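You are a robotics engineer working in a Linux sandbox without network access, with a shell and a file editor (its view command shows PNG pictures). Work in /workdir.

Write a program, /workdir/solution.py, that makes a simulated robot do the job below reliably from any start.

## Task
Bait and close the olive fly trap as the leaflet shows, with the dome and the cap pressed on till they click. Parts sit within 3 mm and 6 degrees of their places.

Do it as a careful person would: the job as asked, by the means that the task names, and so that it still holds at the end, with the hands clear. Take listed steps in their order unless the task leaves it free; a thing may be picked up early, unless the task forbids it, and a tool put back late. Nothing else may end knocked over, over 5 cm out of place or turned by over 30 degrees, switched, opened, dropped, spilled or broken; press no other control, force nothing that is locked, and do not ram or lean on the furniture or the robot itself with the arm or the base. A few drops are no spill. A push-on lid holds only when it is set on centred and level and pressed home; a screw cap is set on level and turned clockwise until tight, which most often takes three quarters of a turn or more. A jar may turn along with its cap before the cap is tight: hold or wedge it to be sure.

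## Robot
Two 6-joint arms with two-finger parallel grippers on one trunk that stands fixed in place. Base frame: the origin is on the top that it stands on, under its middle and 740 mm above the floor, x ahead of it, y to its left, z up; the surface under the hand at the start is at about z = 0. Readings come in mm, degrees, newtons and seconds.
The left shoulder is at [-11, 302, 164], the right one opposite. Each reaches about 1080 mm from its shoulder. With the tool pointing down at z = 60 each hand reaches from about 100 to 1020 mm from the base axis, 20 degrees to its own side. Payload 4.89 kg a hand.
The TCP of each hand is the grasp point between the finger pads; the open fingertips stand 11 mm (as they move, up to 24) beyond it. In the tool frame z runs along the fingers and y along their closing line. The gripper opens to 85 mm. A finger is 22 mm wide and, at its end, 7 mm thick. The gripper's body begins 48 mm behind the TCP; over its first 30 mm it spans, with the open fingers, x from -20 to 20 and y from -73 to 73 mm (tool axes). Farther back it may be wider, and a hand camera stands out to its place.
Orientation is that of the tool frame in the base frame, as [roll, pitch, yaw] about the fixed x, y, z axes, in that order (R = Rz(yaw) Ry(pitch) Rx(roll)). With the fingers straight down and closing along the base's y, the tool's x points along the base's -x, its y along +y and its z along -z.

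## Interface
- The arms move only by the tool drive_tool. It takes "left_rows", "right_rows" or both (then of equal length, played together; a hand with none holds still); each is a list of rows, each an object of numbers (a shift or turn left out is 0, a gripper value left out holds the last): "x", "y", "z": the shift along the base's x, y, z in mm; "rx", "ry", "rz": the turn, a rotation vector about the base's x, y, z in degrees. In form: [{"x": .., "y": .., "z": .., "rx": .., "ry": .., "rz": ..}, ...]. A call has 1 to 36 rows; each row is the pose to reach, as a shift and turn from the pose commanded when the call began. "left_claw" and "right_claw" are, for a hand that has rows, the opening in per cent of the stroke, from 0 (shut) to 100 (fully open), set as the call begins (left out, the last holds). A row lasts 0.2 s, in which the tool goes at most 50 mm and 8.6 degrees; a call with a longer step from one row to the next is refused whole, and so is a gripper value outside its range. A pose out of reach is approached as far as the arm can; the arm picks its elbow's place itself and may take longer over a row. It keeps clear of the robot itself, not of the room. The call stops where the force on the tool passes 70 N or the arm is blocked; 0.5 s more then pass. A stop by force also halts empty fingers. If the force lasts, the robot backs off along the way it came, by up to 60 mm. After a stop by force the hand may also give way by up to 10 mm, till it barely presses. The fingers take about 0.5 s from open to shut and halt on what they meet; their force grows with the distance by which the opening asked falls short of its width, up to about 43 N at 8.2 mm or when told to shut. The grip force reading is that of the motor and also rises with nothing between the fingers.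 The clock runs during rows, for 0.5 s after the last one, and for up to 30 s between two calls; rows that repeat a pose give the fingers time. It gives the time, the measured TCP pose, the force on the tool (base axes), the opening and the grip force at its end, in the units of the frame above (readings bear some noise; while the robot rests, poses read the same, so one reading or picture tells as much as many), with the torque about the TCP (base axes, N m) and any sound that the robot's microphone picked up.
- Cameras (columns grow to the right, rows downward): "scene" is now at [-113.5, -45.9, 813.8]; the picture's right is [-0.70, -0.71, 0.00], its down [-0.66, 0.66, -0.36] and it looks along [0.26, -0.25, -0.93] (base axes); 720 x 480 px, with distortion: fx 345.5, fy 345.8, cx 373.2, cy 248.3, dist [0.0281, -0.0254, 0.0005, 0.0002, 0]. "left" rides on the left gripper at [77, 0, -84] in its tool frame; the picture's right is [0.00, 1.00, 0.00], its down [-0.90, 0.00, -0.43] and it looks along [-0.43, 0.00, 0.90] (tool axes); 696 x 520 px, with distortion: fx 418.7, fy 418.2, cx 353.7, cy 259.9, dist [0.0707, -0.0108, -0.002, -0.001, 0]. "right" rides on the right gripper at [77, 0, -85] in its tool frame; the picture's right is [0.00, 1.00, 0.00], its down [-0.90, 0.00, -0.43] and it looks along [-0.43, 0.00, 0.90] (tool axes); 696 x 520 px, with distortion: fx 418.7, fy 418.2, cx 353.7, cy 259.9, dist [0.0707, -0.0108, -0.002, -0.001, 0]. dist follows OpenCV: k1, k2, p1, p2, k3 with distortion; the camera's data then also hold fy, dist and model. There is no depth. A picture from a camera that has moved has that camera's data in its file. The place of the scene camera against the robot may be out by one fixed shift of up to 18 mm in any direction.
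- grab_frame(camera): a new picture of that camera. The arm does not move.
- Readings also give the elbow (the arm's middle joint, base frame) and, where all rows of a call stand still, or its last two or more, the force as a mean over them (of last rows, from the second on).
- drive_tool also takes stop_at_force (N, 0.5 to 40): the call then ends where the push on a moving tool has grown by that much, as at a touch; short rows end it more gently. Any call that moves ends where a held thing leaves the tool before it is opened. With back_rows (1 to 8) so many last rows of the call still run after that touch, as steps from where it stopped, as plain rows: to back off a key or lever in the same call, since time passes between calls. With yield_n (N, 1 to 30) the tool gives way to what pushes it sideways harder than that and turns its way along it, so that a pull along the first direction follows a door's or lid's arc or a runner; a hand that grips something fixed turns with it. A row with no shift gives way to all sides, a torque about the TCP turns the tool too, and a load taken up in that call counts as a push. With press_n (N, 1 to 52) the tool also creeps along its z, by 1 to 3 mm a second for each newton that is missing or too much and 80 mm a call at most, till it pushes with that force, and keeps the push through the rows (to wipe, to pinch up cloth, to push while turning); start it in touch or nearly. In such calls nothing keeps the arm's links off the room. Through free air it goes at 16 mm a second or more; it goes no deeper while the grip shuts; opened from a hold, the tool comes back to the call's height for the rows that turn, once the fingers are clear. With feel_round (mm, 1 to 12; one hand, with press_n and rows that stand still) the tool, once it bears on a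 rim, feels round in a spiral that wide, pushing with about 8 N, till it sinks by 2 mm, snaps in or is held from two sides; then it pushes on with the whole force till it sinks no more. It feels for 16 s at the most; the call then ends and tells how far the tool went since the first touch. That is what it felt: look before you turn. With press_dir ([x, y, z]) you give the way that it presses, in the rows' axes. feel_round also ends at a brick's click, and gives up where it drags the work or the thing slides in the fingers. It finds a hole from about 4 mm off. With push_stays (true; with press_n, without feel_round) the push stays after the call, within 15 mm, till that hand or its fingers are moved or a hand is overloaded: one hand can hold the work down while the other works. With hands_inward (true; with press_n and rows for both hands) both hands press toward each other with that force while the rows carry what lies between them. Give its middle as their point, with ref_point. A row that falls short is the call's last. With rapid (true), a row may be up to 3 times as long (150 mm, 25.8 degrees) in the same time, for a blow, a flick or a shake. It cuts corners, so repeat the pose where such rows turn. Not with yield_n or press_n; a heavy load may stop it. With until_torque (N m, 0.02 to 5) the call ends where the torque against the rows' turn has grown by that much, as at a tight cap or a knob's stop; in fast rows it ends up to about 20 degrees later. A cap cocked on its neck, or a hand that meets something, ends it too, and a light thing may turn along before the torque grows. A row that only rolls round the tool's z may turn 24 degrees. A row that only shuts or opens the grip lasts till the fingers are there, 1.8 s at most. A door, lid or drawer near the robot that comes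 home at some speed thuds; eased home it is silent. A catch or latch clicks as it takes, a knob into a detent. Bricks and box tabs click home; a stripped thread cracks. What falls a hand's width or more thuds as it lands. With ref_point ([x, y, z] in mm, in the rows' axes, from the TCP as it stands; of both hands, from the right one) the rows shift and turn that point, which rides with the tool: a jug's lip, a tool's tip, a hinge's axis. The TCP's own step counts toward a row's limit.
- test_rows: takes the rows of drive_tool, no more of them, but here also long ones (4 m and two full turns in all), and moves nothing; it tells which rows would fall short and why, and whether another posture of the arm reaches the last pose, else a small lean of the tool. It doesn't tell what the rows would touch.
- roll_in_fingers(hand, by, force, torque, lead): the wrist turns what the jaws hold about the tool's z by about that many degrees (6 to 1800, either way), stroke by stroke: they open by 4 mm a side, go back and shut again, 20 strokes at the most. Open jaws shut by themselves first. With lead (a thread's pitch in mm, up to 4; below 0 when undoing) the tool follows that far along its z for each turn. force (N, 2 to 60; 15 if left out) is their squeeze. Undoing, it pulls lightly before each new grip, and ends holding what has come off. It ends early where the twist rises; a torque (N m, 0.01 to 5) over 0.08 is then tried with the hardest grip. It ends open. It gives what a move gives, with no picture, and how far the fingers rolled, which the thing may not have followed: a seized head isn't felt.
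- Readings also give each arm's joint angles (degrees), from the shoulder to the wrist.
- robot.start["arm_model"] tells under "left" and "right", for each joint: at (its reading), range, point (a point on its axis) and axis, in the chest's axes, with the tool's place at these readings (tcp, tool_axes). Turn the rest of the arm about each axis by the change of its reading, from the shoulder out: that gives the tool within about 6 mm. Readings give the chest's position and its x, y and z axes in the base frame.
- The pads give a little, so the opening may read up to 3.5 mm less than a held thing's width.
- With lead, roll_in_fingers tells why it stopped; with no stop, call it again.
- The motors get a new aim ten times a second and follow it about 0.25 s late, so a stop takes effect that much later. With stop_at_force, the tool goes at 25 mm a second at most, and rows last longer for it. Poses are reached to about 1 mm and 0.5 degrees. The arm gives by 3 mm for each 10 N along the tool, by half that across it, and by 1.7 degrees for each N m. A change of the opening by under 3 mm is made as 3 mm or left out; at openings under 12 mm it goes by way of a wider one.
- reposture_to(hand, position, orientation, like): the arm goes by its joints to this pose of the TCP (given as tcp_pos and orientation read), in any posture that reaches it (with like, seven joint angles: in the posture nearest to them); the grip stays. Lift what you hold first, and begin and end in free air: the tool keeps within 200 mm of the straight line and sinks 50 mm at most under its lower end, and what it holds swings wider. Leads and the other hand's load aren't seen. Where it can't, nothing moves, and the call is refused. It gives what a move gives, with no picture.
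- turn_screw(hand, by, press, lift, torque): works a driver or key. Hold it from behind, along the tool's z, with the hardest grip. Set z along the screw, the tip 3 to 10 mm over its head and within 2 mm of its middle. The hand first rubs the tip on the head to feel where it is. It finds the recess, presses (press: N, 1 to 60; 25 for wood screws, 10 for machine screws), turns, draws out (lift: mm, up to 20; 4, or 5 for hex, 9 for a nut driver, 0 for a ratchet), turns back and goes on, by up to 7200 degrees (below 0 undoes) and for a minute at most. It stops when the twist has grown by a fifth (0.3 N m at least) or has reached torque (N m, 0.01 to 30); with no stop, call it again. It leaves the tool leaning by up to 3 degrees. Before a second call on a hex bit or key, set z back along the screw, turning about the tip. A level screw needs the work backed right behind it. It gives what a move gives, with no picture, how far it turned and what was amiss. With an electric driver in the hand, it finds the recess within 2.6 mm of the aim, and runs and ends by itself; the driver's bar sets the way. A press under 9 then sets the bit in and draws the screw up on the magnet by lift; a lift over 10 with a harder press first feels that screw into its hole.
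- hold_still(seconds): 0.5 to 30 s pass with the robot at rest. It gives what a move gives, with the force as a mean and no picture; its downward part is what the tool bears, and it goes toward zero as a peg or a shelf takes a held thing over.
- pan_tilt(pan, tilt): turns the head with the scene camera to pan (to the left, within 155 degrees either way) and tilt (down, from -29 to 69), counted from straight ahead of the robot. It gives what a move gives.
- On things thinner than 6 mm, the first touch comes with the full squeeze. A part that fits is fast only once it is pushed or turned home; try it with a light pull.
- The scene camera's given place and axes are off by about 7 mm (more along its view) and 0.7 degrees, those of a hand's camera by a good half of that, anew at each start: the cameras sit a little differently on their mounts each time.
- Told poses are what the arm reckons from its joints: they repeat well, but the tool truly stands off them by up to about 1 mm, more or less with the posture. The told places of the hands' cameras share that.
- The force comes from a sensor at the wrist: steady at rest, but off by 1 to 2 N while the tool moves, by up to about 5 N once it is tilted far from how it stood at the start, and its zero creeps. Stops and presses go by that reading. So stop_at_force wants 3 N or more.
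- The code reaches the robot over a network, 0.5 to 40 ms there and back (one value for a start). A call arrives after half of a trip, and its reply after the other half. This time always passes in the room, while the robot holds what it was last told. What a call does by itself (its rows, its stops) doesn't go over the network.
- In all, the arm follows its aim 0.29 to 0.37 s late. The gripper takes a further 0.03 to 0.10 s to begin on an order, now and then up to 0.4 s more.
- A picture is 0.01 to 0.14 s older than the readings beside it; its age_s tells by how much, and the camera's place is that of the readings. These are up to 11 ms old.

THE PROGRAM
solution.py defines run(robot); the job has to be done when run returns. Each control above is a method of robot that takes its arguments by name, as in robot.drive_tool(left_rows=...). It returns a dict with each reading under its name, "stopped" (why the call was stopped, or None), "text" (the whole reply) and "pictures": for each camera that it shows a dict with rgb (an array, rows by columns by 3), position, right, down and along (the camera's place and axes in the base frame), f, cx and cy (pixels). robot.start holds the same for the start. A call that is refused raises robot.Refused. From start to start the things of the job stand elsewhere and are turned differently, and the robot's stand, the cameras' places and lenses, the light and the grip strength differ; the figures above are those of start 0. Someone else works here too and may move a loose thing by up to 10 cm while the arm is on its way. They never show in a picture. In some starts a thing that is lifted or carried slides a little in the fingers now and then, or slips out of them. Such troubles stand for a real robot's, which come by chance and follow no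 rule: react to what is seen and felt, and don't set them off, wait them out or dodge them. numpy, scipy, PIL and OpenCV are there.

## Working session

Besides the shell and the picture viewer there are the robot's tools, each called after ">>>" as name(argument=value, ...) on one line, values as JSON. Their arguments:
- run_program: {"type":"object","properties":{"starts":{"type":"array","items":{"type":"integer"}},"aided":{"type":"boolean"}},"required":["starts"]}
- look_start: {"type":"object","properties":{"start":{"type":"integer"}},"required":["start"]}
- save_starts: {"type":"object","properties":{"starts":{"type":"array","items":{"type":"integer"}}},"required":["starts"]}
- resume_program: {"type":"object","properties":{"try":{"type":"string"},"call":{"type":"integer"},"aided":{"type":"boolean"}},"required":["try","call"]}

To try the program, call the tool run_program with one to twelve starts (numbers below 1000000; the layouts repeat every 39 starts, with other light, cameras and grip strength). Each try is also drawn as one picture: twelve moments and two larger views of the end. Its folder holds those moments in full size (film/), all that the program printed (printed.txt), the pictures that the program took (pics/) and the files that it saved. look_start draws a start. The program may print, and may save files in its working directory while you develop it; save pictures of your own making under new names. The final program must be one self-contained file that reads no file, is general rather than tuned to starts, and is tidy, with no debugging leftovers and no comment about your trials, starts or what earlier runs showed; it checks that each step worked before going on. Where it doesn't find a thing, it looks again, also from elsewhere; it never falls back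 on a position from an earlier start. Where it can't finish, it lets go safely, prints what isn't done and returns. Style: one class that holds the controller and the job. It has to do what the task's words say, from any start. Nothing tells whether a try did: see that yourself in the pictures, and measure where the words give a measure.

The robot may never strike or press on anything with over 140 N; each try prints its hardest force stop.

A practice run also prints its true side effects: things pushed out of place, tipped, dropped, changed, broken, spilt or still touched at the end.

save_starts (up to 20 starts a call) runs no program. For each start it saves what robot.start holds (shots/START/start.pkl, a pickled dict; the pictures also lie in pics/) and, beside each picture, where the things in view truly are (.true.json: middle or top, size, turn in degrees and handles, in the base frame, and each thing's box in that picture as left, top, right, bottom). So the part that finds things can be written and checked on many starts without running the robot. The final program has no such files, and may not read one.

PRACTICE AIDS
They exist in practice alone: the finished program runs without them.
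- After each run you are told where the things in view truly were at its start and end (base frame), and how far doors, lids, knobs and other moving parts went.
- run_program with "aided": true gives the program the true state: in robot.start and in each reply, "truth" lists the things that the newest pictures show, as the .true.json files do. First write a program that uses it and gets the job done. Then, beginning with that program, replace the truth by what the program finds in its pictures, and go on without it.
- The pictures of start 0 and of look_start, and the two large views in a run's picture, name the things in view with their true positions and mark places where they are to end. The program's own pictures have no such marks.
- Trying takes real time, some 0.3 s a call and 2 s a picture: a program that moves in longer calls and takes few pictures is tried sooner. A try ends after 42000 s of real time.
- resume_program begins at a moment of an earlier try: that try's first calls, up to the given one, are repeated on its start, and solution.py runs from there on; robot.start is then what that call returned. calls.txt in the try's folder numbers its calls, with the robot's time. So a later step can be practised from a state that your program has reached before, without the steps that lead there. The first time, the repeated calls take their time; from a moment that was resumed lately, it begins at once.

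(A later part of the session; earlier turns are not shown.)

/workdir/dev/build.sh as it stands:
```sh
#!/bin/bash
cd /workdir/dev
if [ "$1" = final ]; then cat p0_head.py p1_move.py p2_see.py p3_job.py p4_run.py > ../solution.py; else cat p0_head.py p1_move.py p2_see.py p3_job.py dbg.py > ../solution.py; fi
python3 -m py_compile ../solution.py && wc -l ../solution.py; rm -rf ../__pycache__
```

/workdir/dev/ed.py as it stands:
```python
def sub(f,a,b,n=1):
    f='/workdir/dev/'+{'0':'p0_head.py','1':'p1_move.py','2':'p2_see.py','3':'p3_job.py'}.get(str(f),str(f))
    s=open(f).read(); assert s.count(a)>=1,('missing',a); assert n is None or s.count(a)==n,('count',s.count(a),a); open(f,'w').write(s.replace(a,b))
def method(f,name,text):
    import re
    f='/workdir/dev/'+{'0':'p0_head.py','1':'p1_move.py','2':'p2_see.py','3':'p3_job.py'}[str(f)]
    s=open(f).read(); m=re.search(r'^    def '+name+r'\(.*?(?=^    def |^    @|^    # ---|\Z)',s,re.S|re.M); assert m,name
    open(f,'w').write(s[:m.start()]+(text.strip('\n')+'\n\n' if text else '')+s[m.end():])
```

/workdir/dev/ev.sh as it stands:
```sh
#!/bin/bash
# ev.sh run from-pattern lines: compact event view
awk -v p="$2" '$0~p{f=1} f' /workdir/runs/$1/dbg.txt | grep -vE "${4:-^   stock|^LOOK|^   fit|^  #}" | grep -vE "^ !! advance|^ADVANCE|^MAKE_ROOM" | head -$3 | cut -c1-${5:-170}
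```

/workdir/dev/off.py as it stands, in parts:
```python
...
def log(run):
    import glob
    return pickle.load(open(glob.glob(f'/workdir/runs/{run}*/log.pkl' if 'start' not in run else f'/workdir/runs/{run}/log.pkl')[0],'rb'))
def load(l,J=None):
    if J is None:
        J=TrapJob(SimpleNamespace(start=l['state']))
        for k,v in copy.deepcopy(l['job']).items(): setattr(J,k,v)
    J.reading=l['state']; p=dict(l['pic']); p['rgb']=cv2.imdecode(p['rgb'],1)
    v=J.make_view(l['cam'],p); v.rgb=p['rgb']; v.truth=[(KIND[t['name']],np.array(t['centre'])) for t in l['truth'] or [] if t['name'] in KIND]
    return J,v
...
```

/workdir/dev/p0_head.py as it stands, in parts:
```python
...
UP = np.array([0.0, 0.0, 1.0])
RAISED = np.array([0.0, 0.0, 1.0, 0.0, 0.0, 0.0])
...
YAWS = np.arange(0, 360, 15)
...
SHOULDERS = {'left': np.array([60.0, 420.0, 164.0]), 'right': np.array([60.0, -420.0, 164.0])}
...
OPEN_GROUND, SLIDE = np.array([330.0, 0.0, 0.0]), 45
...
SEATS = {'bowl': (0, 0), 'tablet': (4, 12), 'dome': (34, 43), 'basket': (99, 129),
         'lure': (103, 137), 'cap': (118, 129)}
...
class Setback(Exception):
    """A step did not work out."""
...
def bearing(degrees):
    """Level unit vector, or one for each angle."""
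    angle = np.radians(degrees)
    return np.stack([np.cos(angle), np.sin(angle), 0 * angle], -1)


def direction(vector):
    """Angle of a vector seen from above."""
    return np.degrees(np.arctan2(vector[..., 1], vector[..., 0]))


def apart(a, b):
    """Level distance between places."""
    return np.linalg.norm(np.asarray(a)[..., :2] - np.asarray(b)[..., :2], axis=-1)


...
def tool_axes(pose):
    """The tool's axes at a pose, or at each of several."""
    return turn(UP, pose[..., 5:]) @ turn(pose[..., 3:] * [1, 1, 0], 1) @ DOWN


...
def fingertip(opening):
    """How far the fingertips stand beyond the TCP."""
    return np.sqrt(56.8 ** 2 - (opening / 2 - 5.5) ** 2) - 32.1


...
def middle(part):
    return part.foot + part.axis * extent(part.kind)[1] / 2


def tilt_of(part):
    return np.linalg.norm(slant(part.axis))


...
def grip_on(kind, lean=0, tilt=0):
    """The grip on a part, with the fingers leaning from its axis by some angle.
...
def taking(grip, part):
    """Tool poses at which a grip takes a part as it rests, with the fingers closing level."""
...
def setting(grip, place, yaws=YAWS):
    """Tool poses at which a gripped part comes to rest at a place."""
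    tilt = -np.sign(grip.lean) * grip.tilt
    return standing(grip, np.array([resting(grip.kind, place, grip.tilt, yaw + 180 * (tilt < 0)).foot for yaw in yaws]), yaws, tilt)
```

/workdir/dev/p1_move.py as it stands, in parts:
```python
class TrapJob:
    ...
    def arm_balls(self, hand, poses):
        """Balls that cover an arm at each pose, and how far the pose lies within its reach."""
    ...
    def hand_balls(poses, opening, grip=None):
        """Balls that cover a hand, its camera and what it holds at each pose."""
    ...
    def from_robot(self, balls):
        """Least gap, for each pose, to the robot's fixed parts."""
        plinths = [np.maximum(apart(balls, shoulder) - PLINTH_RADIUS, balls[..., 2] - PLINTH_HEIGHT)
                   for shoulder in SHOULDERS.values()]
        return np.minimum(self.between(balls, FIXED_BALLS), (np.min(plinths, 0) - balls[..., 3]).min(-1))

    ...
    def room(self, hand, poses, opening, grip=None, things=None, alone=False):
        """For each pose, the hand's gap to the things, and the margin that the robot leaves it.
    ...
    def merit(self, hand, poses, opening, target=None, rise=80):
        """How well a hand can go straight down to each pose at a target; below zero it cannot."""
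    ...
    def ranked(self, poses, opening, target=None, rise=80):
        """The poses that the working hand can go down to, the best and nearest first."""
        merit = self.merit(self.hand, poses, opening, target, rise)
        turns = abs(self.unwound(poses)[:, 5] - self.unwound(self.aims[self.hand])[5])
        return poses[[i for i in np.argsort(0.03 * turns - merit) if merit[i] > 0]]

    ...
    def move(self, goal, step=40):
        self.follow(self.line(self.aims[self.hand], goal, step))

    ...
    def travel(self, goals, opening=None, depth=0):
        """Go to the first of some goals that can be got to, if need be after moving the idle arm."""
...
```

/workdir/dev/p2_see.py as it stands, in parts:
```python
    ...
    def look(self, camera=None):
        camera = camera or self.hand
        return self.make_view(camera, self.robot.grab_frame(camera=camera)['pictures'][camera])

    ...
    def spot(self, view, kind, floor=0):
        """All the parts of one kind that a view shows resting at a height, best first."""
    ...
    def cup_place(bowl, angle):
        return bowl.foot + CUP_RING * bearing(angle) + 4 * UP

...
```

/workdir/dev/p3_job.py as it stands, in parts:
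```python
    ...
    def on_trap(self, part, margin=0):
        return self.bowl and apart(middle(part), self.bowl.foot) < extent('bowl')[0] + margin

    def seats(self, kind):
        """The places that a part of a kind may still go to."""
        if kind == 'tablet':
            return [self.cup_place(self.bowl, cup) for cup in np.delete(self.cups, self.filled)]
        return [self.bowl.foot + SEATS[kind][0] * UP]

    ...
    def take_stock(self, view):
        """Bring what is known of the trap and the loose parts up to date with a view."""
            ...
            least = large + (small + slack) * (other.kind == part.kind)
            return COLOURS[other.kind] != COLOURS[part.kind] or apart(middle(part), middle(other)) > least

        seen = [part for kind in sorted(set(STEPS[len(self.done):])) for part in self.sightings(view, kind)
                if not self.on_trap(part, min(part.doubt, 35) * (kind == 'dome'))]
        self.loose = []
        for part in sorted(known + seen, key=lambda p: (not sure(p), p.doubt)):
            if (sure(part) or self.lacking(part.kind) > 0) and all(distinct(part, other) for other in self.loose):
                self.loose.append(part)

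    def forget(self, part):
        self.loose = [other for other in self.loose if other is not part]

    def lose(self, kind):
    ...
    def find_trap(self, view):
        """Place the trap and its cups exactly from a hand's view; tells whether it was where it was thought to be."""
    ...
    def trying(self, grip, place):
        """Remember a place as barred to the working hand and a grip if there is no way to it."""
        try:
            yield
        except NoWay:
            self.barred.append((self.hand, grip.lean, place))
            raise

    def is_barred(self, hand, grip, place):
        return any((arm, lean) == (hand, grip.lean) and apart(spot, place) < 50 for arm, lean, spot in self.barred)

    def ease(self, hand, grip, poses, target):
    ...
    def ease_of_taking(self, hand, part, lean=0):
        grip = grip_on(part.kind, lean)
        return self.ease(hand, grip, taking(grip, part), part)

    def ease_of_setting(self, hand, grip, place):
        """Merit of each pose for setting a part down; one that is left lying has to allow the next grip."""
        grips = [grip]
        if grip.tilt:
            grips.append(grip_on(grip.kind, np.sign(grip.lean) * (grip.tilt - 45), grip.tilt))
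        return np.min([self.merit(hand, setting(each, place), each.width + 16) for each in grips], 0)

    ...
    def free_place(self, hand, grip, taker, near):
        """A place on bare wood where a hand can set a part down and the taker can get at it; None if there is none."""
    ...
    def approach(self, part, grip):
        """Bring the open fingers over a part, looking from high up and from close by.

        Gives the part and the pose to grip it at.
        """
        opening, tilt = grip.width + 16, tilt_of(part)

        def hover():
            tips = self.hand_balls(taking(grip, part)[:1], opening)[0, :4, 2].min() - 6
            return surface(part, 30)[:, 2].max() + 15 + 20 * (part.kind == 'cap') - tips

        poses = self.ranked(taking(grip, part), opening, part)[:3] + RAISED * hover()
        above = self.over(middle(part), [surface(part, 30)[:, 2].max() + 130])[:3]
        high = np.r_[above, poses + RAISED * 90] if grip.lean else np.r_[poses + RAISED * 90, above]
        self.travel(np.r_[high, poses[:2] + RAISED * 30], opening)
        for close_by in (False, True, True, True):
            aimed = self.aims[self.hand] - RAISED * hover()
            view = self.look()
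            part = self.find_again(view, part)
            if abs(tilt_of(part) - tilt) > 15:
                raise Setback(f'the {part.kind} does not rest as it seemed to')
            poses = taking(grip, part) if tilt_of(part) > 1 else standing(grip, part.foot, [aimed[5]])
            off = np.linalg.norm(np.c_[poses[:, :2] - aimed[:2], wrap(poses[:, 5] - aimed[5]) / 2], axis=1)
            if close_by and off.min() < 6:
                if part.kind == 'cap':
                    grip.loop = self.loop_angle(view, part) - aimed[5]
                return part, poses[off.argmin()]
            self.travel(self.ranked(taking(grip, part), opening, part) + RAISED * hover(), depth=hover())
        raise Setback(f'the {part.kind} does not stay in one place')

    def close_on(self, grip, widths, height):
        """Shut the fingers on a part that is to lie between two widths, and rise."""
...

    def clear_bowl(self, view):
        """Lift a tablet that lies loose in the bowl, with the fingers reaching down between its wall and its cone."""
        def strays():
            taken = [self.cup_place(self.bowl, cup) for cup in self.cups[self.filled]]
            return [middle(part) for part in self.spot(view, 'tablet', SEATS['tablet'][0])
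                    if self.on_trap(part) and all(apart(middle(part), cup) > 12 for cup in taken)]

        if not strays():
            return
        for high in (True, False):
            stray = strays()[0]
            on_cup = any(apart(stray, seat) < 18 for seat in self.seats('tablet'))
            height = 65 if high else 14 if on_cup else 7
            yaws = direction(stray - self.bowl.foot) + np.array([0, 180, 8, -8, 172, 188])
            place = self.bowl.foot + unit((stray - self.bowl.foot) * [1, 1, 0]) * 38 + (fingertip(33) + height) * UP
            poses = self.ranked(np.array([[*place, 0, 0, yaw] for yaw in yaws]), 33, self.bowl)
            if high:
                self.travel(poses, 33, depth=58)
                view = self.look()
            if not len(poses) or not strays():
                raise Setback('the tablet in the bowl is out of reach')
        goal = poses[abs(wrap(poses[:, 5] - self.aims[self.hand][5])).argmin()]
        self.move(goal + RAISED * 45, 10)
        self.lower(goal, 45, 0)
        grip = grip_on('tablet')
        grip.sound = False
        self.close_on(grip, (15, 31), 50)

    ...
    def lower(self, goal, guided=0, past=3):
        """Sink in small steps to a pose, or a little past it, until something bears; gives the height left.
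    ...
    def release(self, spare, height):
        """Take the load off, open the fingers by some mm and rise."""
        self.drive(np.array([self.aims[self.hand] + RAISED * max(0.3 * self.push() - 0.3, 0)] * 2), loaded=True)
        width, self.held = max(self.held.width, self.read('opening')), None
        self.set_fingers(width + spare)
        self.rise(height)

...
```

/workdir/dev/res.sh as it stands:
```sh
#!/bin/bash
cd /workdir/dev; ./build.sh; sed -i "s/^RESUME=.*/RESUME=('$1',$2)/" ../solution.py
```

>>> run_program(starts=[363,364,366,368,370,371,375,376], aided=true)

```text
start 363: the program ran to its end; ended at 713 s after 709 calls; force stops 0; side effects: none; picture: runs/037_start363/film.png
truly, at the start (base frame, mm): fly trap bowl middle [384.0, 281.0, 22.0], turned -129.0 degrees; bait tablet middle [146.0, 138.0, 11.0], turned 102.0 degrees; bait tablet middle [295.0, 400.0, 11.0], turned -89.0 degrees; bait tablet middle [258.0, 310.0, 11.0], turned -10.0 degrees; lure basket middle [117.0, 226.0, 19.0], turned -114.0 degrees; scent lure middle [201.0, 122.0, 22.0], turned 10.0 degrees; clear trap dome middle [169.0, -43.0, 48.0], turned 149.0 degrees; hanger cap middle [311.0, -169.0, 29.0], turned -154.0 degrees; leaflet middle [659.0, 218.0, 133.0], turned -91.0 degrees; coil of garden wire middle [630.0, 600.0, 10.0], turned -90.0 degrees; taped carton of refills middle [630.0, -210.0, 55.0], turned -95.0 degrees
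truly, at the end (base frame, mm): fly trap bowl middle [386.0, 281.0, 22.0], turned -128.0 degrees; bait tablet middle [380.0, 238.0, 15.0], turned -126.0 degrees; bait tablet middle [427.0, 297.0, 15.0], turned 15.0 degrees; bait tablet middle [351.0, 308.0, 15.0], turned 88.0 degrees; lure basket middle [387.0, 282.0, 118.0], turned -129.0 degrees; scent lure middle [387.0, 282.0, 125.0], turned 18.0 degrees; clear trap dome middle [386.0, 281.0, 82.0], turned 143.0 degrees; hanger cap middle [386.0, 281.0, 147.0], turned 171.0 degrees; taped carton of refills middle [630.0, -210.0, 55.0], turned -95.0 degrees
Setback: INJECTED tablet late.
Setback: the tablet does not rest as it seemed to.
Setback: INJECTED dome late.
Setback: there is no clear way for the arm.
Setback: there is no clear way for the arm.
Setback: the basket slipped out of the fingers.
Setback: the basket did not go home.
Setback: the lure is not in sight.
Setback: INJECTED lure late.
Setback: INJECTED cap late.
The trap is baited and closed.
calls 709 pics 125 real 1002 fmax 33

start 364: the program ran to its end; ended at 574 s after 445 calls; force stops 0; side effects: none; picture: runs/037_start364/film.png
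truly, at the start (base frame, mm): fly trap bowl middle [298.0, -383.0, 22.0], turned 26.0 degrees; bait tablet middle [361.0, -33.0, 11.0], turned -11.0 degrees; bait tablet middle [254.0, -175.0, 11.0], turned 129.0 degrees; bait tablet middle [-3.0, -259.0, 11.0], turned 178.0 degrees; lure basket middle [263.0, 28.0, 19.0], turned -145.0 degrees; scent lure middle [219.0, -137.0, 22.0], turned -4.0 degrees; clear trap dome middle [447.0, -278.0, 48.0], turned -137.0 degrees; hanger cap middle [433.0, -456.0, 29.0], turned -151.0 degrees; leaflet middle [539.0, -18.0, 133.0], turned -45.0 degrees
truly, at the end (base frame, mm): fly trap bowl middle [298.0, -386.0, 22.0], turned 26.0 degrees; bait tablet middle [321.0, -349.0, 15.0], turned 102.0 degrees; bait tablet middle [317.0, -425.0, 15.0], turned -40.0 degrees; bait tablet middle [253.0, -382.0, 15.0], turned 96.0 degrees; lure basket middle [297.0, -386.0, 118.0], turned -140.0 degrees; clear trap dome middle [298.0, -386.0, 82.0], turned 57.0 degrees; hanger cap middle [298.0, -386.0, 147.0], turned -95.0 degrees
Setback: INJECTED tablet late.
Setback: INJECTED dome late.
Setback: the dome slipped out of the fingers.
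Setback: INJECTED basket late.
Setback: INJECTED lure late.
Setback: INJECTED cap late.
The trap is baited and closed.
calls 445 pics 90 real 858 fmax 32

start 366: the program ran to its end; ended at 534 s after 449 calls; force stops 0; side effects: none; picture: runs/037_start366/film.png
truly, at the start (base frame, mm): fly trap bowl middle [489.0, -221.0, 22.0], turned 117.0 degrees; bait tablet middle [376.0, -92.0, 11.0], turned -83.0 degrees; bait tablet middle [149.0, -118.0, 11.0], turned 95.0 degrees; bait tablet middle [50.0, -196.0, 11.0], turned -47.0 degrees; lure basket middle [78.0, -94.0, 19.0], turned 99.0 degrees; scent lure middle [229.0, -12.0, 22.0], turned -129.0 degrees; clear trap dome middle [263.0, -274.0, 48.0], turned 127.0 degrees; hanger cap middle [569.0, -391.0, 29.0], turned 135.0 degrees; leaflet middle [514.0, 62.0, 133.0], turned -44.0 degrees
truly, at the end (base frame, mm): fly trap bowl middle [490.0, -220.0, 22.0], turned 117.0 degrees; bait tablet middle [453.0, -197.0, 15.0], turned 35.0 degrees; bait tablet middle [529.0, -200.0, 15.0], turned -164.0 degrees; bait tablet middle [488.0, -264.0, 15.0], turned -170.0 degrees; lure basket middle [490.0, -221.0, 118.0], turned -3.0 degrees; scent lure middle [490.0, -221.0, 125.0], turned -132.0 degrees; clear trap dome middle [490.0, -220.0, 82.0], turned 147.0 degrees; hanger cap middle [490.0, -220.0, 147.0], turned -120.0 degrees
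Setback: INJECTED tablet late.
Setback: INJECTED dome late.
Setback: the dome does not rest as it seemed to.
Setback: INJECTED basket late.
Setback: the basket does not rest as it seemed to.
Setback: INJECTED lure late.
Setback: INJECTED cap late.
The trap is baited and closed.
calls 449 pics 88 real 788 fmax 34

start 368: the program ran to its end; ended at 1445 s after 1200 calls; force stops 0; side effects: none; picture: runs/037_start368/film.png
truly, at the start (base frame, mm): fly trap bowl middle [193.0, 193.0, 22.0], turned -169.0 degrees; bait tablet middle [351.0, 308.0, 11.0], turned -99.0 degrees; bait tablet middle [393.0, 376.0, 11.0], turned 157.0 degrees; lure basket middle [292.0, 482.0, 19.0], turned 163.0 degrees; scent lure middle [190.0, 315.0, 22.0], turned -139.0 degrees; clear trap dome middle [291.0, -50.0, 48.0], turned 178.0 degrees; hanger cap middle [375.0, 240.0, 29.0], turned 29.0 degrees; leaflet middle [606.0, 254.0, 133.0], turned -78.0 degrees; taped carton of refills middle [630.0, -210.0, 55.0], turned -95.0 degrees
truly, at the end (base frame, mm): fly trap bowl middle [193.0, 193.0, 22.0], turned -168.0 degrees; bait tablet middle [160.0, 164.0, 15.0], turned -29.0 degrees; bait tablet middle [184.0, 236.0, 15.0], turned 33.0 degrees; bait tablet middle [235.0, 179.0, 15.0], turned 95.0 degrees; lure basket middle [512.0, 567.0, 18.0], turned 15.0 degrees; scent lure middle [190.0, 315.0, 22.0], turned -139.0 degrees; clear trap dome middle [193.0, 193.0, 82.0], turned -151.0 degrees; hanger cap middle [375.0, 240.0, 29.0], turned 29.0 degrees
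Setback: INJECTED tablet late.
Setback: the tablet does not rest as it seemed to.
Setback: INJECTED dome late.
Setback: INJECTED basket late.
Setback: the basket is not in sight.
Setback: the basket is not in sight.
Setback: the basket is not in sight.
Setback: the basket is not in sight.
Setback: the basket is not in sight.
Setback: the basket is not in sight.
Setback: the basket is not in sight.
Setback: the basket is not in sight.
Setback: the basket is not in sight.
Setback: the basket is not in sight.
Setback: the basket is not in sight.
Setback: the basket is not in sight.
Setback: the basket is not in sight.
Setback: the basket is not in sight.
Setback: the basket is not in sight.
Setback: the basket is not in sight.
Setback: the basket is not in sight.
Setback: the basket is not in sight.
Setback: the basket is not in sight.
Setback: the basket is not in sight.
Setback: the basket is not in sight.
Not done: basket, lure, cap.
calls 1200 pics 417 real 1873 fmax 22

start 370: the program ran to its end; ended at 1626 s after 1325 calls; force stops 0; side effects: none; picture: runs/037_start370/film.png
truly, at the start (base frame, mm): fly trap bowl middle [234.0, -225.0, 22.0], turned 117.0 degrees; bait tablet middle [397.0, -154.0, 11.0], turned -17.0 degrees; bait tablet middle [358.0, -327.0, 11.0], turned 18.0 degrees; lure basket middle [91.0, -95.0, 19.0], turned 98.0 degrees; scent lure middle [370.0, -104.0, 22.0], turned 118.0 degrees; clear trap dome middle [415.0, -519.0, 48.0], turned -149.0 degrees; hanger cap middle [539.0, -314.0, 29.0], turned -107.0 degrees; leaflet middle [502.0, 66.0, 133.0], turned -49.0 degrees
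truly, at the end (base frame, mm): fly trap bowl middle [233.0, -225.0, 22.0], turned 117.0 degrees; bait tablet middle [273.0, -205.0, 15.0], turned 54.0 degrees; bait tablet middle [254.0, -264.0, 14.0], turned 23.0 degrees; bait tablet middle [197.0, -201.0, 15.0], turned 100.0 degrees; lure basket middle [91.0, -95.0, 19.0], turned 98.0 degrees; scent lure middle [370.0, -104.0, 22.0], turned 118.0 degrees; clear trap dome middle [415.0, -519.0, 48.0], turned -149.0 degrees; hanger cap middle [539.0, -314.0, 29.0], turned -107.0 degrees
Setback: INJECTED tablet late.
Setback: the tablet is not in sight.
Setback: the tablet is not in sight.
Setback: the tablet is not in sight.
Setback: the tablet is not in sight.
Setback: the tablet is not in sight.
Setback: the tablet is not in sight.
Setback: the tablet is not in sight.
Setback: the tablet is not in sight.
Setback: the tablet is not in sight.
Setback: the tablet is not in sight.
Setback: the tablet is not in sight.
Setback: the tablet is not in sight.
Setback: the tablet is not in sight.
Setback: the tablet is not in sight.
Setback: the tablet is not in sight.
Setback: the tablet is not in sight.
Setback: the tablet is not in sight.
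Setback: the tablet is not in sight.
Setback: the tablet is not in sight.
Setback: the tablet is not in sight.
Setback: the tablet is not in sight.
Setback: the tablet is not in sight.
Setback: the tablet is not in sight.
Setback: the tablet is not in sight.
Not done: tablet, dome, basket, lure, cap.
calls 1325 pics 467 real 1986 fmax 10

start 371: the program ran to its end; ended at 809 s after 622 calls; force stops 0; side effects: none; picture: runs/037_start371/film.png
truly, at the start (base frame, mm): fly trap bowl middle [188.0, -253.0, 22.0], turned 73.0 degrees; bait tablet middle [405.0, -285.0, 11.0], turned -73.0 degrees; bait tablet middle [247.0, 46.0, 11.0], turned 1.0 degrees; bait tablet middle [145.0, 47.0, 11.0], turned -70.0 degrees; lure basket middle [374.0, -128.0, 19.0], turned 67.0 degrees; scent lure middle [309.0, -139.0, 22.0], turned 136.0 degrees; clear trap dome middle [325.0, -411.0, 48.0], turned -109.0 degrees; hanger cap middle [559.0, -354.0, 29.0], turned -87.0 degrees; leaflet middle [514.0, 19.0, 133.0], turned -38.0 degrees
truly, at the end (base frame, mm): fly trap bowl middle [189.0, -254.0, 22.0], turned 72.0 degrees; bait tablet middle [179.0, -210.0, 15.0], turned 87.0 degrees; bait tablet middle [156.0, -283.0, 15.0], turned -151.0 degrees; bait tablet middle [231.0, -267.0, 15.0], turned -162.0 degrees; lure basket middle [189.0, -254.0, 118.0], turned -112.0 degrees; clear trap dome middle [189.0, -254.0, 82.0], turned -120.0 degrees; hanger cap middle [189.0, -254.0, 147.0], turned 12.0 degrees
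Setback: INJECTED tablet late.
Setback: INJECTED dome late.
Setback: INJECTED basket late.
Setback: the lure is not in sight.
Setback: INJECTED lure late.
Setback: INJECTED cap late.
The trap is baited and closed.
calls 622 pics 120 real 1141 fmax 24

start 375: the program ran to its end; ended at 1615 s after 1349 calls; force stops 0; side effects: none; picture: runs/037_start375/film.png
truly, at the start (base frame, mm): fly trap bowl middle [239.0, -393.0, 22.0], turned -36.0 degrees; bait tablet middle [116.0, -176.0, 11.0], turned 45.0 degrees; bait tablet middle [372.0, -255.0, 11.0], turned -179.0 degrees; bait tablet middle [183.0, -247.0, 11.0], turned 63.0 degrees; lure basket middle [286.0, -38.0, 19.0], turned 154.0 degrees; scent lure middle [284.0, -284.0, 22.0], turned 102.0 degrees; clear trap dome middle [542.0, -474.0, 48.0], turned -106.0 degrees; hanger cap middle [241.0, -124.0, 29.0], turned 94.0 degrees; leaflet middle [484.0, 56.0, 133.0], turned -47.0 degrees
truly, at the end (base frame, mm): fly trap bowl middle [236.0, -395.0, 22.0], turned -37.0 degrees; bait tablet middle [280.0, -399.0, 15.0], turned 7.0 degrees; bait tablet middle [219.0, -353.0, 15.0], turned -44.0 degrees; bait tablet middle [209.0, -429.0, 15.0], turned 135.0 degrees; lure basket middle [236.0, -395.0, 118.0], turned 41.0 degrees; clear trap dome middle [236.0, -395.0, 82.0], turned 70.0 degrees; hanger cap middle [236.0, -395.0, 147.0], turned 83.0 degrees
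Setback: INJECTED tablet late.
Setback: the tablet does not rest as it seemed to.
Setback: the tablet is no longer there.
Setback: INJECTED dome late.
Setback: no hand can get at the lure.
Setback: no hand can get at the bowl.
Setback: INJECTED basket late.
Setback: the basket does not rest as it seemed to.
Setback: the lure does not rest as it seemed to.
Setback: INJECTED lure late.
Setback: INJECTED cap late.
The trap is baited and closed.
calls 1349 pics 250 real 2090 fmax 23

start 376: the program ran to its end; ended at 823 s after 638 calls; force stops 0; side effects: none; picture: runs/037_start376/film.png
truly, at the start (base frame, mm): fly trap bowl middle [265.0, -306.0, 22.0], turned 14.0 degrees; bait tablet middle [37.0, -114.0, 11.0], turned -155.0 degrees; bait tablet middle [155.0, -23.0, 11.0], turned 101.0 degrees; bait tablet middle [80.0, -224.0, 11.0], turned 124.0 degrees; lure basket middle [196.0, -107.0, 19.0], turned 146.0 degrees; scent lure middle [69.0, -90.0, 22.0], turned -33.0 degrees; clear trap dome middle [391.0, -142.0, 48.0], turned 128.0 degrees; hanger cap middle [535.0, -260.0, 29.0], turned 159.0 degrees; leaflet middle [504.0, 35.0, 133.0], turned -45.0 degrees
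truly, at the end (base frame, mm): fly trap bowl middle [266.0, -308.0, 22.0], turned 15.0 degrees; bait tablet middle [224.0, -295.0, 15.0], turned 42.0 degrees; bait tablet middle [297.0, -276.0, 15.0], turned 100.0 degrees; bait tablet middle [277.0, -350.0, 15.0], turned 63.0 degrees; lure basket middle [266.0, -307.0, 118.0], turned 163.0 degrees; scent lure middle [267.0, -308.0, 125.0], turned -157.0 degrees; clear trap dome middle [266.0, -308.0, 82.0], turned 156.0 degrees; hanger cap middle [585.0, -381.0, 26.0], turned 84.0 degrees
Setback: INJECTED tablet late.
Setback: the tablet does not rest as it seemed to.
Setback: INJECTED dome late.
Setback: INJECTED basket late.
Setback: INJECTED lure late.
Setback: INJECTED cap late.
Setback: there is no clear way for the arm.
Setback: the cap does not look as it should.
Setback: the cap does not look as it should.
Setback: the cap does not look as it should.
Setback: the cap does not look as it should.
Setback: the cap does not look as it should.
Setback: the cap does not look as it should.
Setback: the cap does not look as it should.
Setback: the cap does not look as it should.
Setback: the cap does not look as it should.
Setback: the cap does not look as it should.
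Setback: the cap does not look as it should.
Setback: the cap does not look as it should.
Setback: the cap does not look as it should.
Setback: the cap does not look as it should.
Setback: the cap does not look as it should.
Setback: the cap does not look as it should.
Setback: the cap does not look as it should.
Setback: the cap does not look as it should.
Not done: cap.
calls 638 pics 161 real 1105 fmax 23
```

```bash
cd /workdir; dev/ev.sh 037_start370 "INJECTED DROP" 12 '^   stock|^   fit|^  #' 40;  dev/ev.sh 037_start376 "INJECTED DROP cap" 24 '^   stock|^   fit|^  #' 60; dev/ev.sh 037_start368 "INJECTED DROP bas" 16 '^   stock|^   fit|^  #' 22; dev/ev.sh 037_start375 "INJECTED DROP dome" 300 | awk '{printf "%s ", $1=="!!"? "["$0"]" : $1":"substr($2,1,1)":"$3} END{print ""}' | sed 's/FIT_HELD[^ ]* held[^ ]*//g; s/LOWER[^ ]* ->[^ ]*//g' | cut -c1-1800
```

```text
INJECTED DROP tablet late 11 14
 !! seat INJECTED tablet late
STAND_BACK right #56
LOOK 17 right #59 bowl[233,-225,22] tabl
LOOK 18 scene #61 bowl[233,-225,22] tabl
SEARCH right tablet #61
SEARCH_TRAP right tablet #61
LOOK 19 right #64 bowl[233,-225,22] tabl
CLEAR_BOWL right  #64
LOOK 20 right #67 bowl[233,-225,22] tabl
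 !! clear_bowl the tablet in the bowl is
 !! search_trap the tablet in the bowl i
INJECTED DROP cap late 11 14
 !! seat INJECTED cap late
STAND_BACK left #409
LOOK 84 left #412 bowl[266,-308,22] tablet[224,-295,15] tabl
LOOK 85 scene #414 bowl[266,-308,22] tablet[224,-295,15] tab
LOOK 86 scene #416 bowl[266,-308,22] tablet[224,-295,15] tab
BRING left cap left #416
PICK left cap cap #416
 !! pick there is no clear way for the arm
 !! bring there is no clear way for the arm
STAND_BACK left #416
LOOK 87 left #419 bowl[266,-308,22] tablet[224,-295,15] tabl
LOOK 88 scene #421 bowl[266,-308,22] tablet[224,-295,15] tab
LOOK 89 scene #423 bowl[266,-308,22] tablet[224,-295,15] tab
BRING left cap left #423
PICK left cap cap #423
LOOK 90 left #426 bowl[266,-308,22] tablet[297,-276,15] tabl
 !! pick the cap does not look as it should
 !! bring the cap does not look as it should
STAND_BACK left #426
LOOK 91 left #430 bowl[266,-308,22] tablet[224,-295,15] tabl
LOOK 92 scene #432 bowl[266,-308,22] tablet[224,-295,15] tab
LOOK 93 scene #434 bowl[266,-308,22] tablet[224,-295,15] tab
BRING left cap left #434
INJECTED DROP basket l
 !! seat INJECTED bask
STAND_BACK left #271
LOOK 58 left #274 bowl
LOOK 59 scene #276 bow
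SEARCH left basket #27
SEARCH_TRAP left baske
LOOK 60 left #279 bowl
SURVEY left  #279
LOOK 61 scene #283 bow
LOOK 62 left #284 bowl
LOOK 63 scene #288 bow
LOOK 64 right #289 bow
LOOK 65 scene #293 bow
LOOK 66 right #294 bow
LOOK 67 scene #298 bow
INJECTED:D:dome [ !! seat INJECTED dome late] STAND_BACK:l:#292 SEARCH:l:dome SEARCH_TRAP:l:dome BRING:l:lure SHOVE:l:lure [ !! shove no hand can get at the lure] [ !! bring no hand can get at the lure] STAND_BACK:l:#302 SHOVE:l:bowl [ !! shove no hand can get at the bowl] STAND_BACK:l:#309 PICK:l:dome SEAT:l:#326   PRESS:l:#341 ->:p:True PICK:l:basket SEAT:l:#363 INJECTED:D:basket [ !! seat INJECTED basket late] STAND_BACK:l:#366 PICK:l:basket [ !! pick the basket does not rest as it seemed to] STAND_BACK:l:#376 BRING:l:basket PICK:l:basket SET_DOWN:l:left   BRING:l:basket PICK:l:basket SET_DOWN:l:left   BRING:l:basket PICK:l:basket SET_DOWN:l:left   BRING:l:basket PICK:l:basket SET_DOWN:l:left   BRING:l:basket PICK:l:basket SET_DOWN:l:left   BRING:l:basket PICK:l:basket SET_DOWN:l:left   BRING:l:basket PICK:l:basket SET_DOWN:l:left   BRING:l:basket PICK:l:basket SET_DOWN:l:left   BRING:l:basket PICK:l:basket SET_DOWN:l:left   BRING:l:basket PICK:l:basket SET_DOWN:l:left   BRING:l:basket PICK:l:basket SET_DOWN:l:left   BRING:l:basket PICK:l:basket SET_DOWN:l:left   BRING:l:basket PICK:l:basket SET_DOWN:l:left   BRING:l:basket PICK:l:basket SET_DOWN:l:left   BRING:l:basket PICK:l:basket SET_DOWN:l:left   BRING:l:basket PICK:l:basket SET_DOWN:l:left   BRING:l:basket PICK:l:basket SET_DOWN:l:left   BRING:l:basket PICK:l:basket SET_DOWN:l:left   BRING:l:basket PICK:l:basket SET_DOWN:l:left   BRING:l:basket PICK:l:basket SET_DOWN:l:left   BRING:l:basket PICK:l:basket SET_DOWN:l:left   BRING:l:basket PICK:l:basket SET_DOWN:l:left   BRING:l:basket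 PICK:l:basket SET_DOWN:l:left   BRING:l:basket PICK:l:basket SET_DOWN:l:left   BRING:l:basket PICK:l:basket SET_DOWN:l:left   BRING:l:basket PICK:l:basket SET_DOWN:l:left   BRING:l:basket PICK:l:basket SET_DOWN:l:left   BRING:l:bask
```

```bash
cd /workdir; dev/ev.sh 037_start375 "basket does not rest" 400 '^   stock|^  #|^LOOK' | grep -A0 "held\|lower\|^   fit basket.*sup \(0.[7-9]\|1\)" | head -24 | cut -c1-130;  grep -n "^LOOK\|does not rest" runs/037_start375/dbg.txt | sed -E 's/ bowl\[.*(basket[^ ]*).*/ \1/' | grep -A16 "pick the basket" | cut -c1-60; cd dev; python3 off.py 3 0.62 037_start370:17,19,20 037_start376:85,90,94 037_start368:59,61,62
```

```text
   fit basket [130.  -93.8  14.3] d [-0.2 -0.2 -0.1] tilt [-49.5 -60.3] sup 0.93 n160
   fit basket [129.7 -93.8  13.9] d [-0.3  0.  -0.4] tilt [-49.6 -59.6] sup 0.89 n104
--
   held True basket [33.9 -0.4 17.9] [ 0.  89.9] mid [159.3 -30.   77.9]
--
   -> lower -0.4657994644149781 push 2.8
--
   fit basket [171.4 -15.9  14.3] d [-1.7  1.1  0.4] tilt [ 53.4 -56.9] sup 0.86 n102
   fit basket [171.3 -15.8  14. ] d [-0.1  0.1 -0.3] tilt [ 52.6 -57.3] sup 0.96 n161
--
   held True basket [-34.3  -0.1  18. ] [  0.  -90.8] mid [159.8 -29.7  77.1]
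--
   -> lower -1.1466345663359192 push 4.0
--
   fit basket [172.4 -17.6  13.9] d [-0.7 -0.7  0. ] tilt [ 55.  -54.6] sup 0.92 n158
   fit basket [172.6 -17.5  14. ] d [ 0.1  0.1 -0.1] tilt [ 55. -55.] sup 0.86 n144
--
   held True basket [-34.8   0.   18. ] [  0.  -90.5] mid [160.3 -29.6  77.3]
--
   -> lower -0.8149023738424148 push 2.9
--
   fit basket [172.6 -17.5  14. ] d [-0.5 -0.6  0.1] tilt [ 53.8 -55.8] sup 0.96 n165
   fit basket [172.9 -17.5  13.8] d [ 0.3  0.1 -0.2] tilt [ 54. -56.] sup 0.93 n156
--
653: !! pick the basket does not rest as it seemed to
654: !! advance the basket does not rest as it seemed to
657:LOOK 78 left #379 basket[116,-82,18]
659:LOOK 79 scene #381 basket[116,-82,18]
662:LOOK 80 scene #383 basket[116,-82,18]
668:LOOK 81 left #386 basket[116,-82,18]
673:LOOK 82 left #390 basket[116,-82,18]
682:LOOK 83 left #397 basket[159,-30,78]
696:LOOK 84 scene #407 basket[158,-28,18]
702:LOOK 85 left #410 basket[158,-28,18]
707:LOOK 86 left #414 basket[158,-28,18]
716:LOOK 87 left #421 basket[160,-30,78]
730:LOOK 88 scene #431 basket[160,-31,18]
736:LOOK 89 left #434 basket[160,-31,18]
740:LOOK 90 left #437 basket[160,-31,18]
749:LOOK 91 left #444 basket[160,-30,78]
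763:LOOK 92 scene #454 basket[160,-30,18]
```

View /workdir/dev/sheet.jpg

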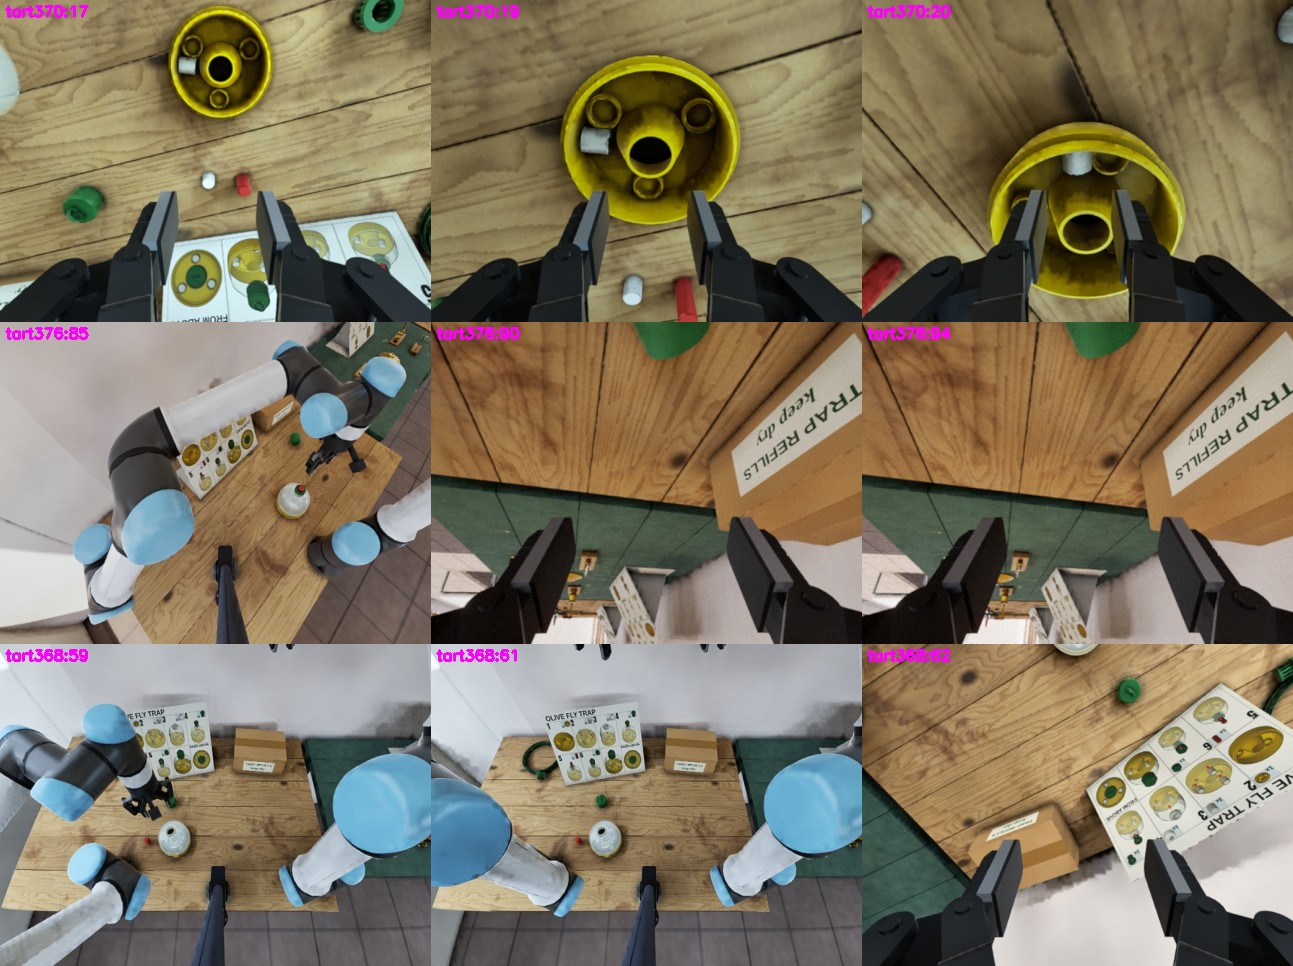

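```bash
cd /workdir/dev; cat > t14.py <<'EOF'
from off import *
L=log('037_start375')
J0,ov=load(L[0]); J,v=load(L[88]); J.overview=ov; J.take_stock(v)
part=[p for p in J.loose if p.kind=='basket'][0]; print(part.foot,part.axis,tilt_of(part),[(p.kind,p.foot.round(),round(tilt_of(p))) for p in J.loose],J.bowl.foot)
for hand in SHOULDERS:
  for lean in sorted({s*l for l in (35,45,55,90,110,130,165) for s in (1,-1)}):
    m,pose=J.ease_of_taking(hand,part,lean)
    o=[]
    for end in (0,77):
        g=grip_on('basket',lean,end); b=J.hand_balls(setting(g,OPEN_GROUND,[0]),g.width+16)[0]; o.append(round(min(b[:,2]-b[:,3]),1))
        if m>0 and o[-1]>0: o.append(J.free_place(hand,g,'left',part.foot))
    if m>-8: print(hand,lean,round(m,1),pose,o)
g=grip_on('basket',90,77)
for lean in (90,-90):
  g=grip_on('basket',lean,77); m=J.ease_of_setting('left',g,np.array([160,-30,0.])); print(lean,dict(zip(YAWS[m>0].tolist(),m[m>0].round().tolist())))
EOF
python3 t14.py
```

```text
[173.09 -16.91  13.89] [-0.69 -0.69  0.22] 76.99999992097516 [('cap', array([ 242., -125.,    0.]), 0), ('basket', array([173., -17.,  14.]), 77), ('lure', array([ 275., -311.,    0.]), 0)] [ 236.63 -390.31    0.  ]
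left -130 21.8 [ 174.16  -15.84   28.46   -0.    -53.   -135.  ] [np.float64(-162.3), np.float64(1.1), array([130., 120.,   0.])]
left -110 32.0 [ 170.76  -19.24   32.96   -0.    -33.   -135.  ] [np.float64(-125.1), np.float64(9.9), array([ 130., -210.,    0.])]
left -90 32.0 [ 152.46  -37.54   38.63   -0.    -13.   -135.  ] [np.float64(-69.0), np.float64(17.3), array([160., 120.,   0.])]
left -35 -6.7 [ 141.36  -48.64   34.57   -0.     42.   -135.  ] [np.float64(27.5), np.float64(14.4)]
left 35 -6.7 [141.36 -48.64  34.57  -0.   -42.    45.  ] [np.float64(27.5), np.float64(14.4)]
left 90 36.0 [152.46 -37.54  38.63  -0.    13.    45.  ] [np.float64(-8.0), np.float64(17.3), array([160., 120.,   0.])]
left 110 36.0 [170.76 -19.24  32.96  -0.    33.    45.  ] [np.float64(-99.5), np.float64(9.9), array([160., 120.,   0.])]
left 130 33.7 [174.16 -15.84  28.46  -0.    53.    45.  ] [np.float64(-162.3), np.float64(8.2), array([280.,   0.,   0.])]
90 {45: 10.0, 60: 19.0, 75: 16.0, 90: 20.0, 105: 17.0, 150: 17.0, 165: 13.0, 180: 13.0, 225: 22.0, 240: 22.0, 255: 18.0, 270: 8.0, 285: 5.0}
-90 {45: 26.0, 60: 26.0, 75: 21.0, 90: 11.0, 105: 7.0, 225: 6.0, 240: 15.0, 255: 13.0, 270: 18.0, 285: 20.0, 300: 20.0, 315: 16.0}
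```

```bash
cd /workdir/dev; cat > t14.py <<'EOF'
from off import *
L=log('037_start375')
J0,ov=load(L[0]); J,v=load(L[88]); J.overview=ov; J.take_stock(v)
part=[p for p in J.loose if p.kind=='basket'][0]
for lean in (28,32,35,45):
    g=grip_on('basket',lean,77); P=setting(g,np.array([160,-30,0.]),np.array([45.])); print(lean,P,J.merit('left',P,58,part),J.room('left',P,58,things=[]),J.from_robot(J.hand_balls(P,58)),J.from_robot(J.arm_balls('left',P)[0][:,8:]),J.arm_balls('left',P)[1])
    P=taking(g,part); print('  ',P,J.merit('left',P,58,part))
EOF
python3 t14.py
```

```text
28 [[140.3  -49.7   33.05  -0.   -49.    45.  ]] [28.32] (array([158.]), array([10.8])) [15.53] [10.8] [74.26]
   [[140.3  -49.7   33.05  -0.   -49.    45.  ]] [28.32]
32 [[140.89 -49.11  33.94  -0.   -45.    45.  ]] [24.27] (array([158.]), array([0.67])) [13.81] [0.67] [85.36]
   [[140.89 -49.11  33.94  -0.   -45.    45.  ]] [24.27]
35 [[141.36 -48.64  34.57  -0.   -42.    45.  ]] [-6.68] (array([158.]), array([-5.68])) [12.85] [-5.68] [93.46]
   [[141.36 -48.64  34.57  -0.   -42.    45.  ]] [-6.68]
45 [[143.09 -46.91  36.42  -0.   -32.    45.  ]] [-18.51] (array([158.]), array([-16.37])) [11.84] [-16.37] [118.76]
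   [[143.09 -46.91  36.42  -0.   -32.    45.  ]] [-18.51]
```

```bash
cd /workdir/dev; cat > e28.py <<'EOF'
from ed import *
sub(3,'''        """Remember a place as barred to the working hand and a grip if there is no way to it."""
        try:
            yield
        except NoWay:
            self.barred.append((self.hand, grip.lean, place))
            raise
''','''        """Note a setback of the working hand with a grip at a place; finding no way there counts twice."""
        try:
            yield
        except Setback as setback:
            self.tried += [(self.hand, grip.lean, place)] * (1 + isinstance(setback, NoWay))
            raise
''')
sub(3,'''        return any((arm, lean) == (hand, grip.lean) and apart(spot, place) < 50 for arm, lean, spot in self.barred)
''','''        return sum((arm, lean) == (hand, grip.lean) and apart(spot, place) < 50 for arm, lean, spot in self.tried) > 1
''')
sub(3,"self.barred","self.tried",None); sub(1,"self.barred","self.tried")
sub(3,'''        self.loose.append(part)
        self.release(16, 70)
''','''        self.loose.append(part)
        if grip.tilt:
            self.tried.append((self.hand, grip.lean, place))
        self.release(16, 70)
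''')
sub(3,'''        high = np.r_[above, poses + RAISED * 90] if grip.lean else np.r_[poses + RAISED * 90, above]
''','''        back = np.c_[poses[:, :3] - 90 * tool_axes(poses)[..., 2], poses[:, 3:]]
        high = np.r_[above, back] if grip.lean else np.r_[back, above]
''')
method(3,'clear_bowl','''    def clear_bowl(self, view):
        """Lift a tablet that lies loose in the bowl, with the fingers reaching down between its wall and its cone."""
        taken = [self.cup_place(self.bowl, cup) for cup in self.cups[self.filled]]
        strays = [middle(part) for part in self.spot(view, 'tablet', SEATS['tablet'][0])
                  if self.on_trap(part) and all(apart(middle(part), cup) > 12 for cup in taken)]
        for stray in strays[:1]:
            angle = direction(stray - self.bowl.foot)
            on_cup = any(apart(stray, seat) < 18 for seat in self.seats('tablet'))
            place = self.bowl.foot + 38 * bearing(angle) + (fingertip(33) + (14 if on_cup else 7)) * UP
            poses = np.array([[*place, 0, 0, angle + yaw] for yaw in (0, 180, 8, -8, 172, 188)])
            goal = self.travel(self.ranked(poses, 33, self.bowl) + RAISED * 58, 33, depth=58) - RAISED * 58
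            if not self.find_trap(self.look()):
                raise Setback('the bowl has been moved')
            self.move(goal + RAISED * 45, 10)
            self.lower(goal, 45, 0)
            grip = grip_on('tablet')
            grip.sound = False
            self.close_on(grip, (15, 31), 50)
''')
EOF
python3 e28.py; cd ..; dev/ev.sh 037_start371 "SEARCH .* lure" 60 '^   fit|^  #' 150 | sed -E 's/ bowl\[.*(lure[^ ]*).*/ \1/; s/ bowl\[.*//' | head -50; grep -n "stock" runs/037_start371/dbg.txt | sed -E 's/stock.*(lure[^ ]*).*/\1/;s/stock.*/-/' | tr -d ' ' | tr '\n' ' ' | cut -c1-1200
```

```text
SEARCH left lure #379
SEARCH_TRAP left lure #379
LOOK 72 left #382 lure[324,-117,10]
SURVEY left  #382
LOOK 73 scene #386 lure[324,-117,10]
   stock bowl(189,-254)~1 cap(490,-210)~34
LOOK 74 left #387 lure[324,-117,10]
   stock bowl(189,-254)~1 cap(492,-211)~29
LOOK 75 scene #391 lure[324,-117,10]
   stock bowl(189,-254)~1 cap(492,-211)~30
LOOK 76 right #392 lure[324,-117,10]
   stock bowl(189,-254)~1 cap(492,-211)~31
LOOK 77 scene #396 lure[324,-117,10]
   stock bowl(189,-254)~1 cap(492,-211)~32
LOOK 78 right #397 lure[324,-117,10]
   stock bowl(189,-254)~1 cap(492,-211)~33
LOOK 79 scene #401 lure[324,-117,10]
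   stock bowl(189,-254)~1 cap(492,-211)~34
LOOK 80 right #402 lure[324,-117,10]
   stock bowl(189,-254)~1 cap(492,-211)~35
LOOK 81 scene #404 lure[324,-117,10]
   stock bowl(189,-254)~1 cap(492,-211)~36
LOOK 82 scene #406 lure[324,-117,10]
   stock bowl(189,-254)~1 cap(492,-211)~37
 !! search the lure is not in sight
STAND_BACK left #406
LOOK 83 left #409 lure[324,-117,10]
   stock bowl(189,-254)~1 lure(315,-136)~17 cap(492,-211)~18
LOOK 84 scene #411 lure[324,-117,10]
   stock bowl(189,-254)~1 lure(315,-136)~18 cap(492,-211)~19
LOOK 85 scene #413 lure[324,-117,10]
   stock bowl(189,-254)~1 lure(315,-136)~19 cap(492,-211)~20
BRING left lure left #413
PICK left lure lure #413
LOOK 86 left #416 lure[324,-117,10]
   stock bowl(189,-254)~1 lure(314,-136)~10 cap(492,-211)~21
LOOK 87 left #420 lure[324,-117,10]
   stock bowl(189,-254)~1 lure(312,-135)~2 cap(492,-211)~22
SET_DOWN left left #424
LOOK 88 left #428 lure[310,-120,82]
FIT_HELD left  #428
   held True lure [19.9 -0.2 38.7] [-0.  54.2] mid [ 310.1 -120.2   81.5]
LOWER left  #429
   -> lower -0.31365782367588935 push 4.9
LOOK 89 scene #438 lure[310,-120,22]
   stock bowl(189,-254)~1 lure(310,-120)~11 cap(492,-211)~23
PICK left lure lure #438
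LOOK 90 left #441 lure[310,-120,22]
   stock bowl(189,-254)~1 lure(311,-120)~9 cap(492,-211)~24
LOOK 91 left #444 lure[310,-120,22]
4:lure(313,-129)~37 10:lure(313,-129)~37 12:lure(312,-136)~27 15:lure(312,-136)~28 21:lure(312,-136)~29 38:lure(312,-136)~30 43:lure(308,-141)~9 47:lure(308,-141)~10 63:lure(308,-141)~11 65:lure(308,-141)~12 81:lure(308,-141)~13 86:lure(308,-141)~14 90:lure(308,-141)~15 138:lure(308,-141)~16 144:lure(308,-141)~17 148:lure(308,-141)~18 196:lure(308,-141)~19 201:lure(308,-139)~11 205:lure(308,-139)~12 253:lure(308,-139)~13 259:lure(308,-139)~14 263:lure(308,-139)~15 287:lure(308,-139)~16 293:lure(308,-139)~17 297:lure(308,-139)~18 320:lure(308,-139)~19 325:lure(308,-141)~12 329:lure(308,-141)~13 345:lure(308,-141)~14 347:lure(308,-141)~15 440:lure(308,-141)~16 472:lure(308,-141)~17 477:lure(308,-141)~18 481:lure(308,-141)~19 546:lure(308,-141)~20 551:lure(309,-139)~10 555:lure(309,-139)~11 571:lure(309,-139)~12 573:lure(309,-139)~13 576:lure(309,-139)~14 582:lure(309,-139)~15 587:lure(309,-139)~16 624:lure(309,-139)~17 630:- 648:- 671:- 676:- 694:- 741:- 743:- 746:- 748:- 751:- 753:- 756:- 758:- 760:- 762:- 768:lure(315,-136)~17 770:lure(315,-136)~18 773:lure(315,-136)~19 779:lure(314,-136)~10 784:lure(312,-135)~2 808:lure(310,-120)~11 813:lure(311,-120)~9 817:lure(310,-120)~2 833:- 
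```

```bash
cd /workdir; dev/res.sh 037_start370 17
```

```text
1626 ../solution.py
```

>>> resume_program(try="037_start370", call=58, aided=true)

```text
start 370: the program ran to its end; ended at 755 s after 557 calls; force stops 0; side effects: none; picture: runs/038_start370/film.png
truly, at the start (base frame, mm): fly trap bowl middle [234.0, -225.0, 22.0], turned 117.0 degrees; bait tablet middle [397.0, -154.0, 11.0], turned -17.0 degrees; bait tablet middle [358.0, -327.0, 11.0], turned 18.0 degrees; lure basket middle [91.0, -95.0, 19.0], turned 98.0 degrees; scent lure middle [370.0, -104.0, 22.0], turned 118.0 degrees; clear trap dome middle [415.0, -519.0, 48.0], turned -149.0 degrees; hanger cap middle [539.0, -314.0, 29.0], turned -107.0 degrees; leaflet middle [502.0, 66.0, 133.0], turned -49.0 degrees
truly, at the end (base frame, mm): fly trap bowl middle [231.0, -227.0, 22.0], turned 116.0 degrees; bait tablet middle [271.0, -208.0, 15.0], turned 37.0 degrees; bait tablet middle [229.0, -271.0, 15.0], turned 73.0 degrees; bait tablet middle [195.0, -202.0, 15.0], turned -79.0 degrees; lure basket middle [231.0, -227.0, 118.0], turned 109.0 degrees; clear trap dome middle [231.0, -227.0, 82.0], turned -138.0 degrees; hanger cap middle [231.0, -227.0, 147.0], turned -124.0 degrees
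Setback: the tablet is not in sight.
Setback: there is no clear way for the arm.
Setback: there is no clear way for the arm.
Setback: the tablet is no longer there.
Setback: the tablet does not rest as it seemed to.
Setback: there is no clear way for the arm.
Setback: there is no clear way for the arm.
Setback: the tablet slipped out of the fingers.
The trap is baited and closed.
calls 557 pics 99 real 833 fmax 31
```

```bash
cd /workdir; dev/res.sh 037_start376 84
```

```text
1626 ../solution.py
```

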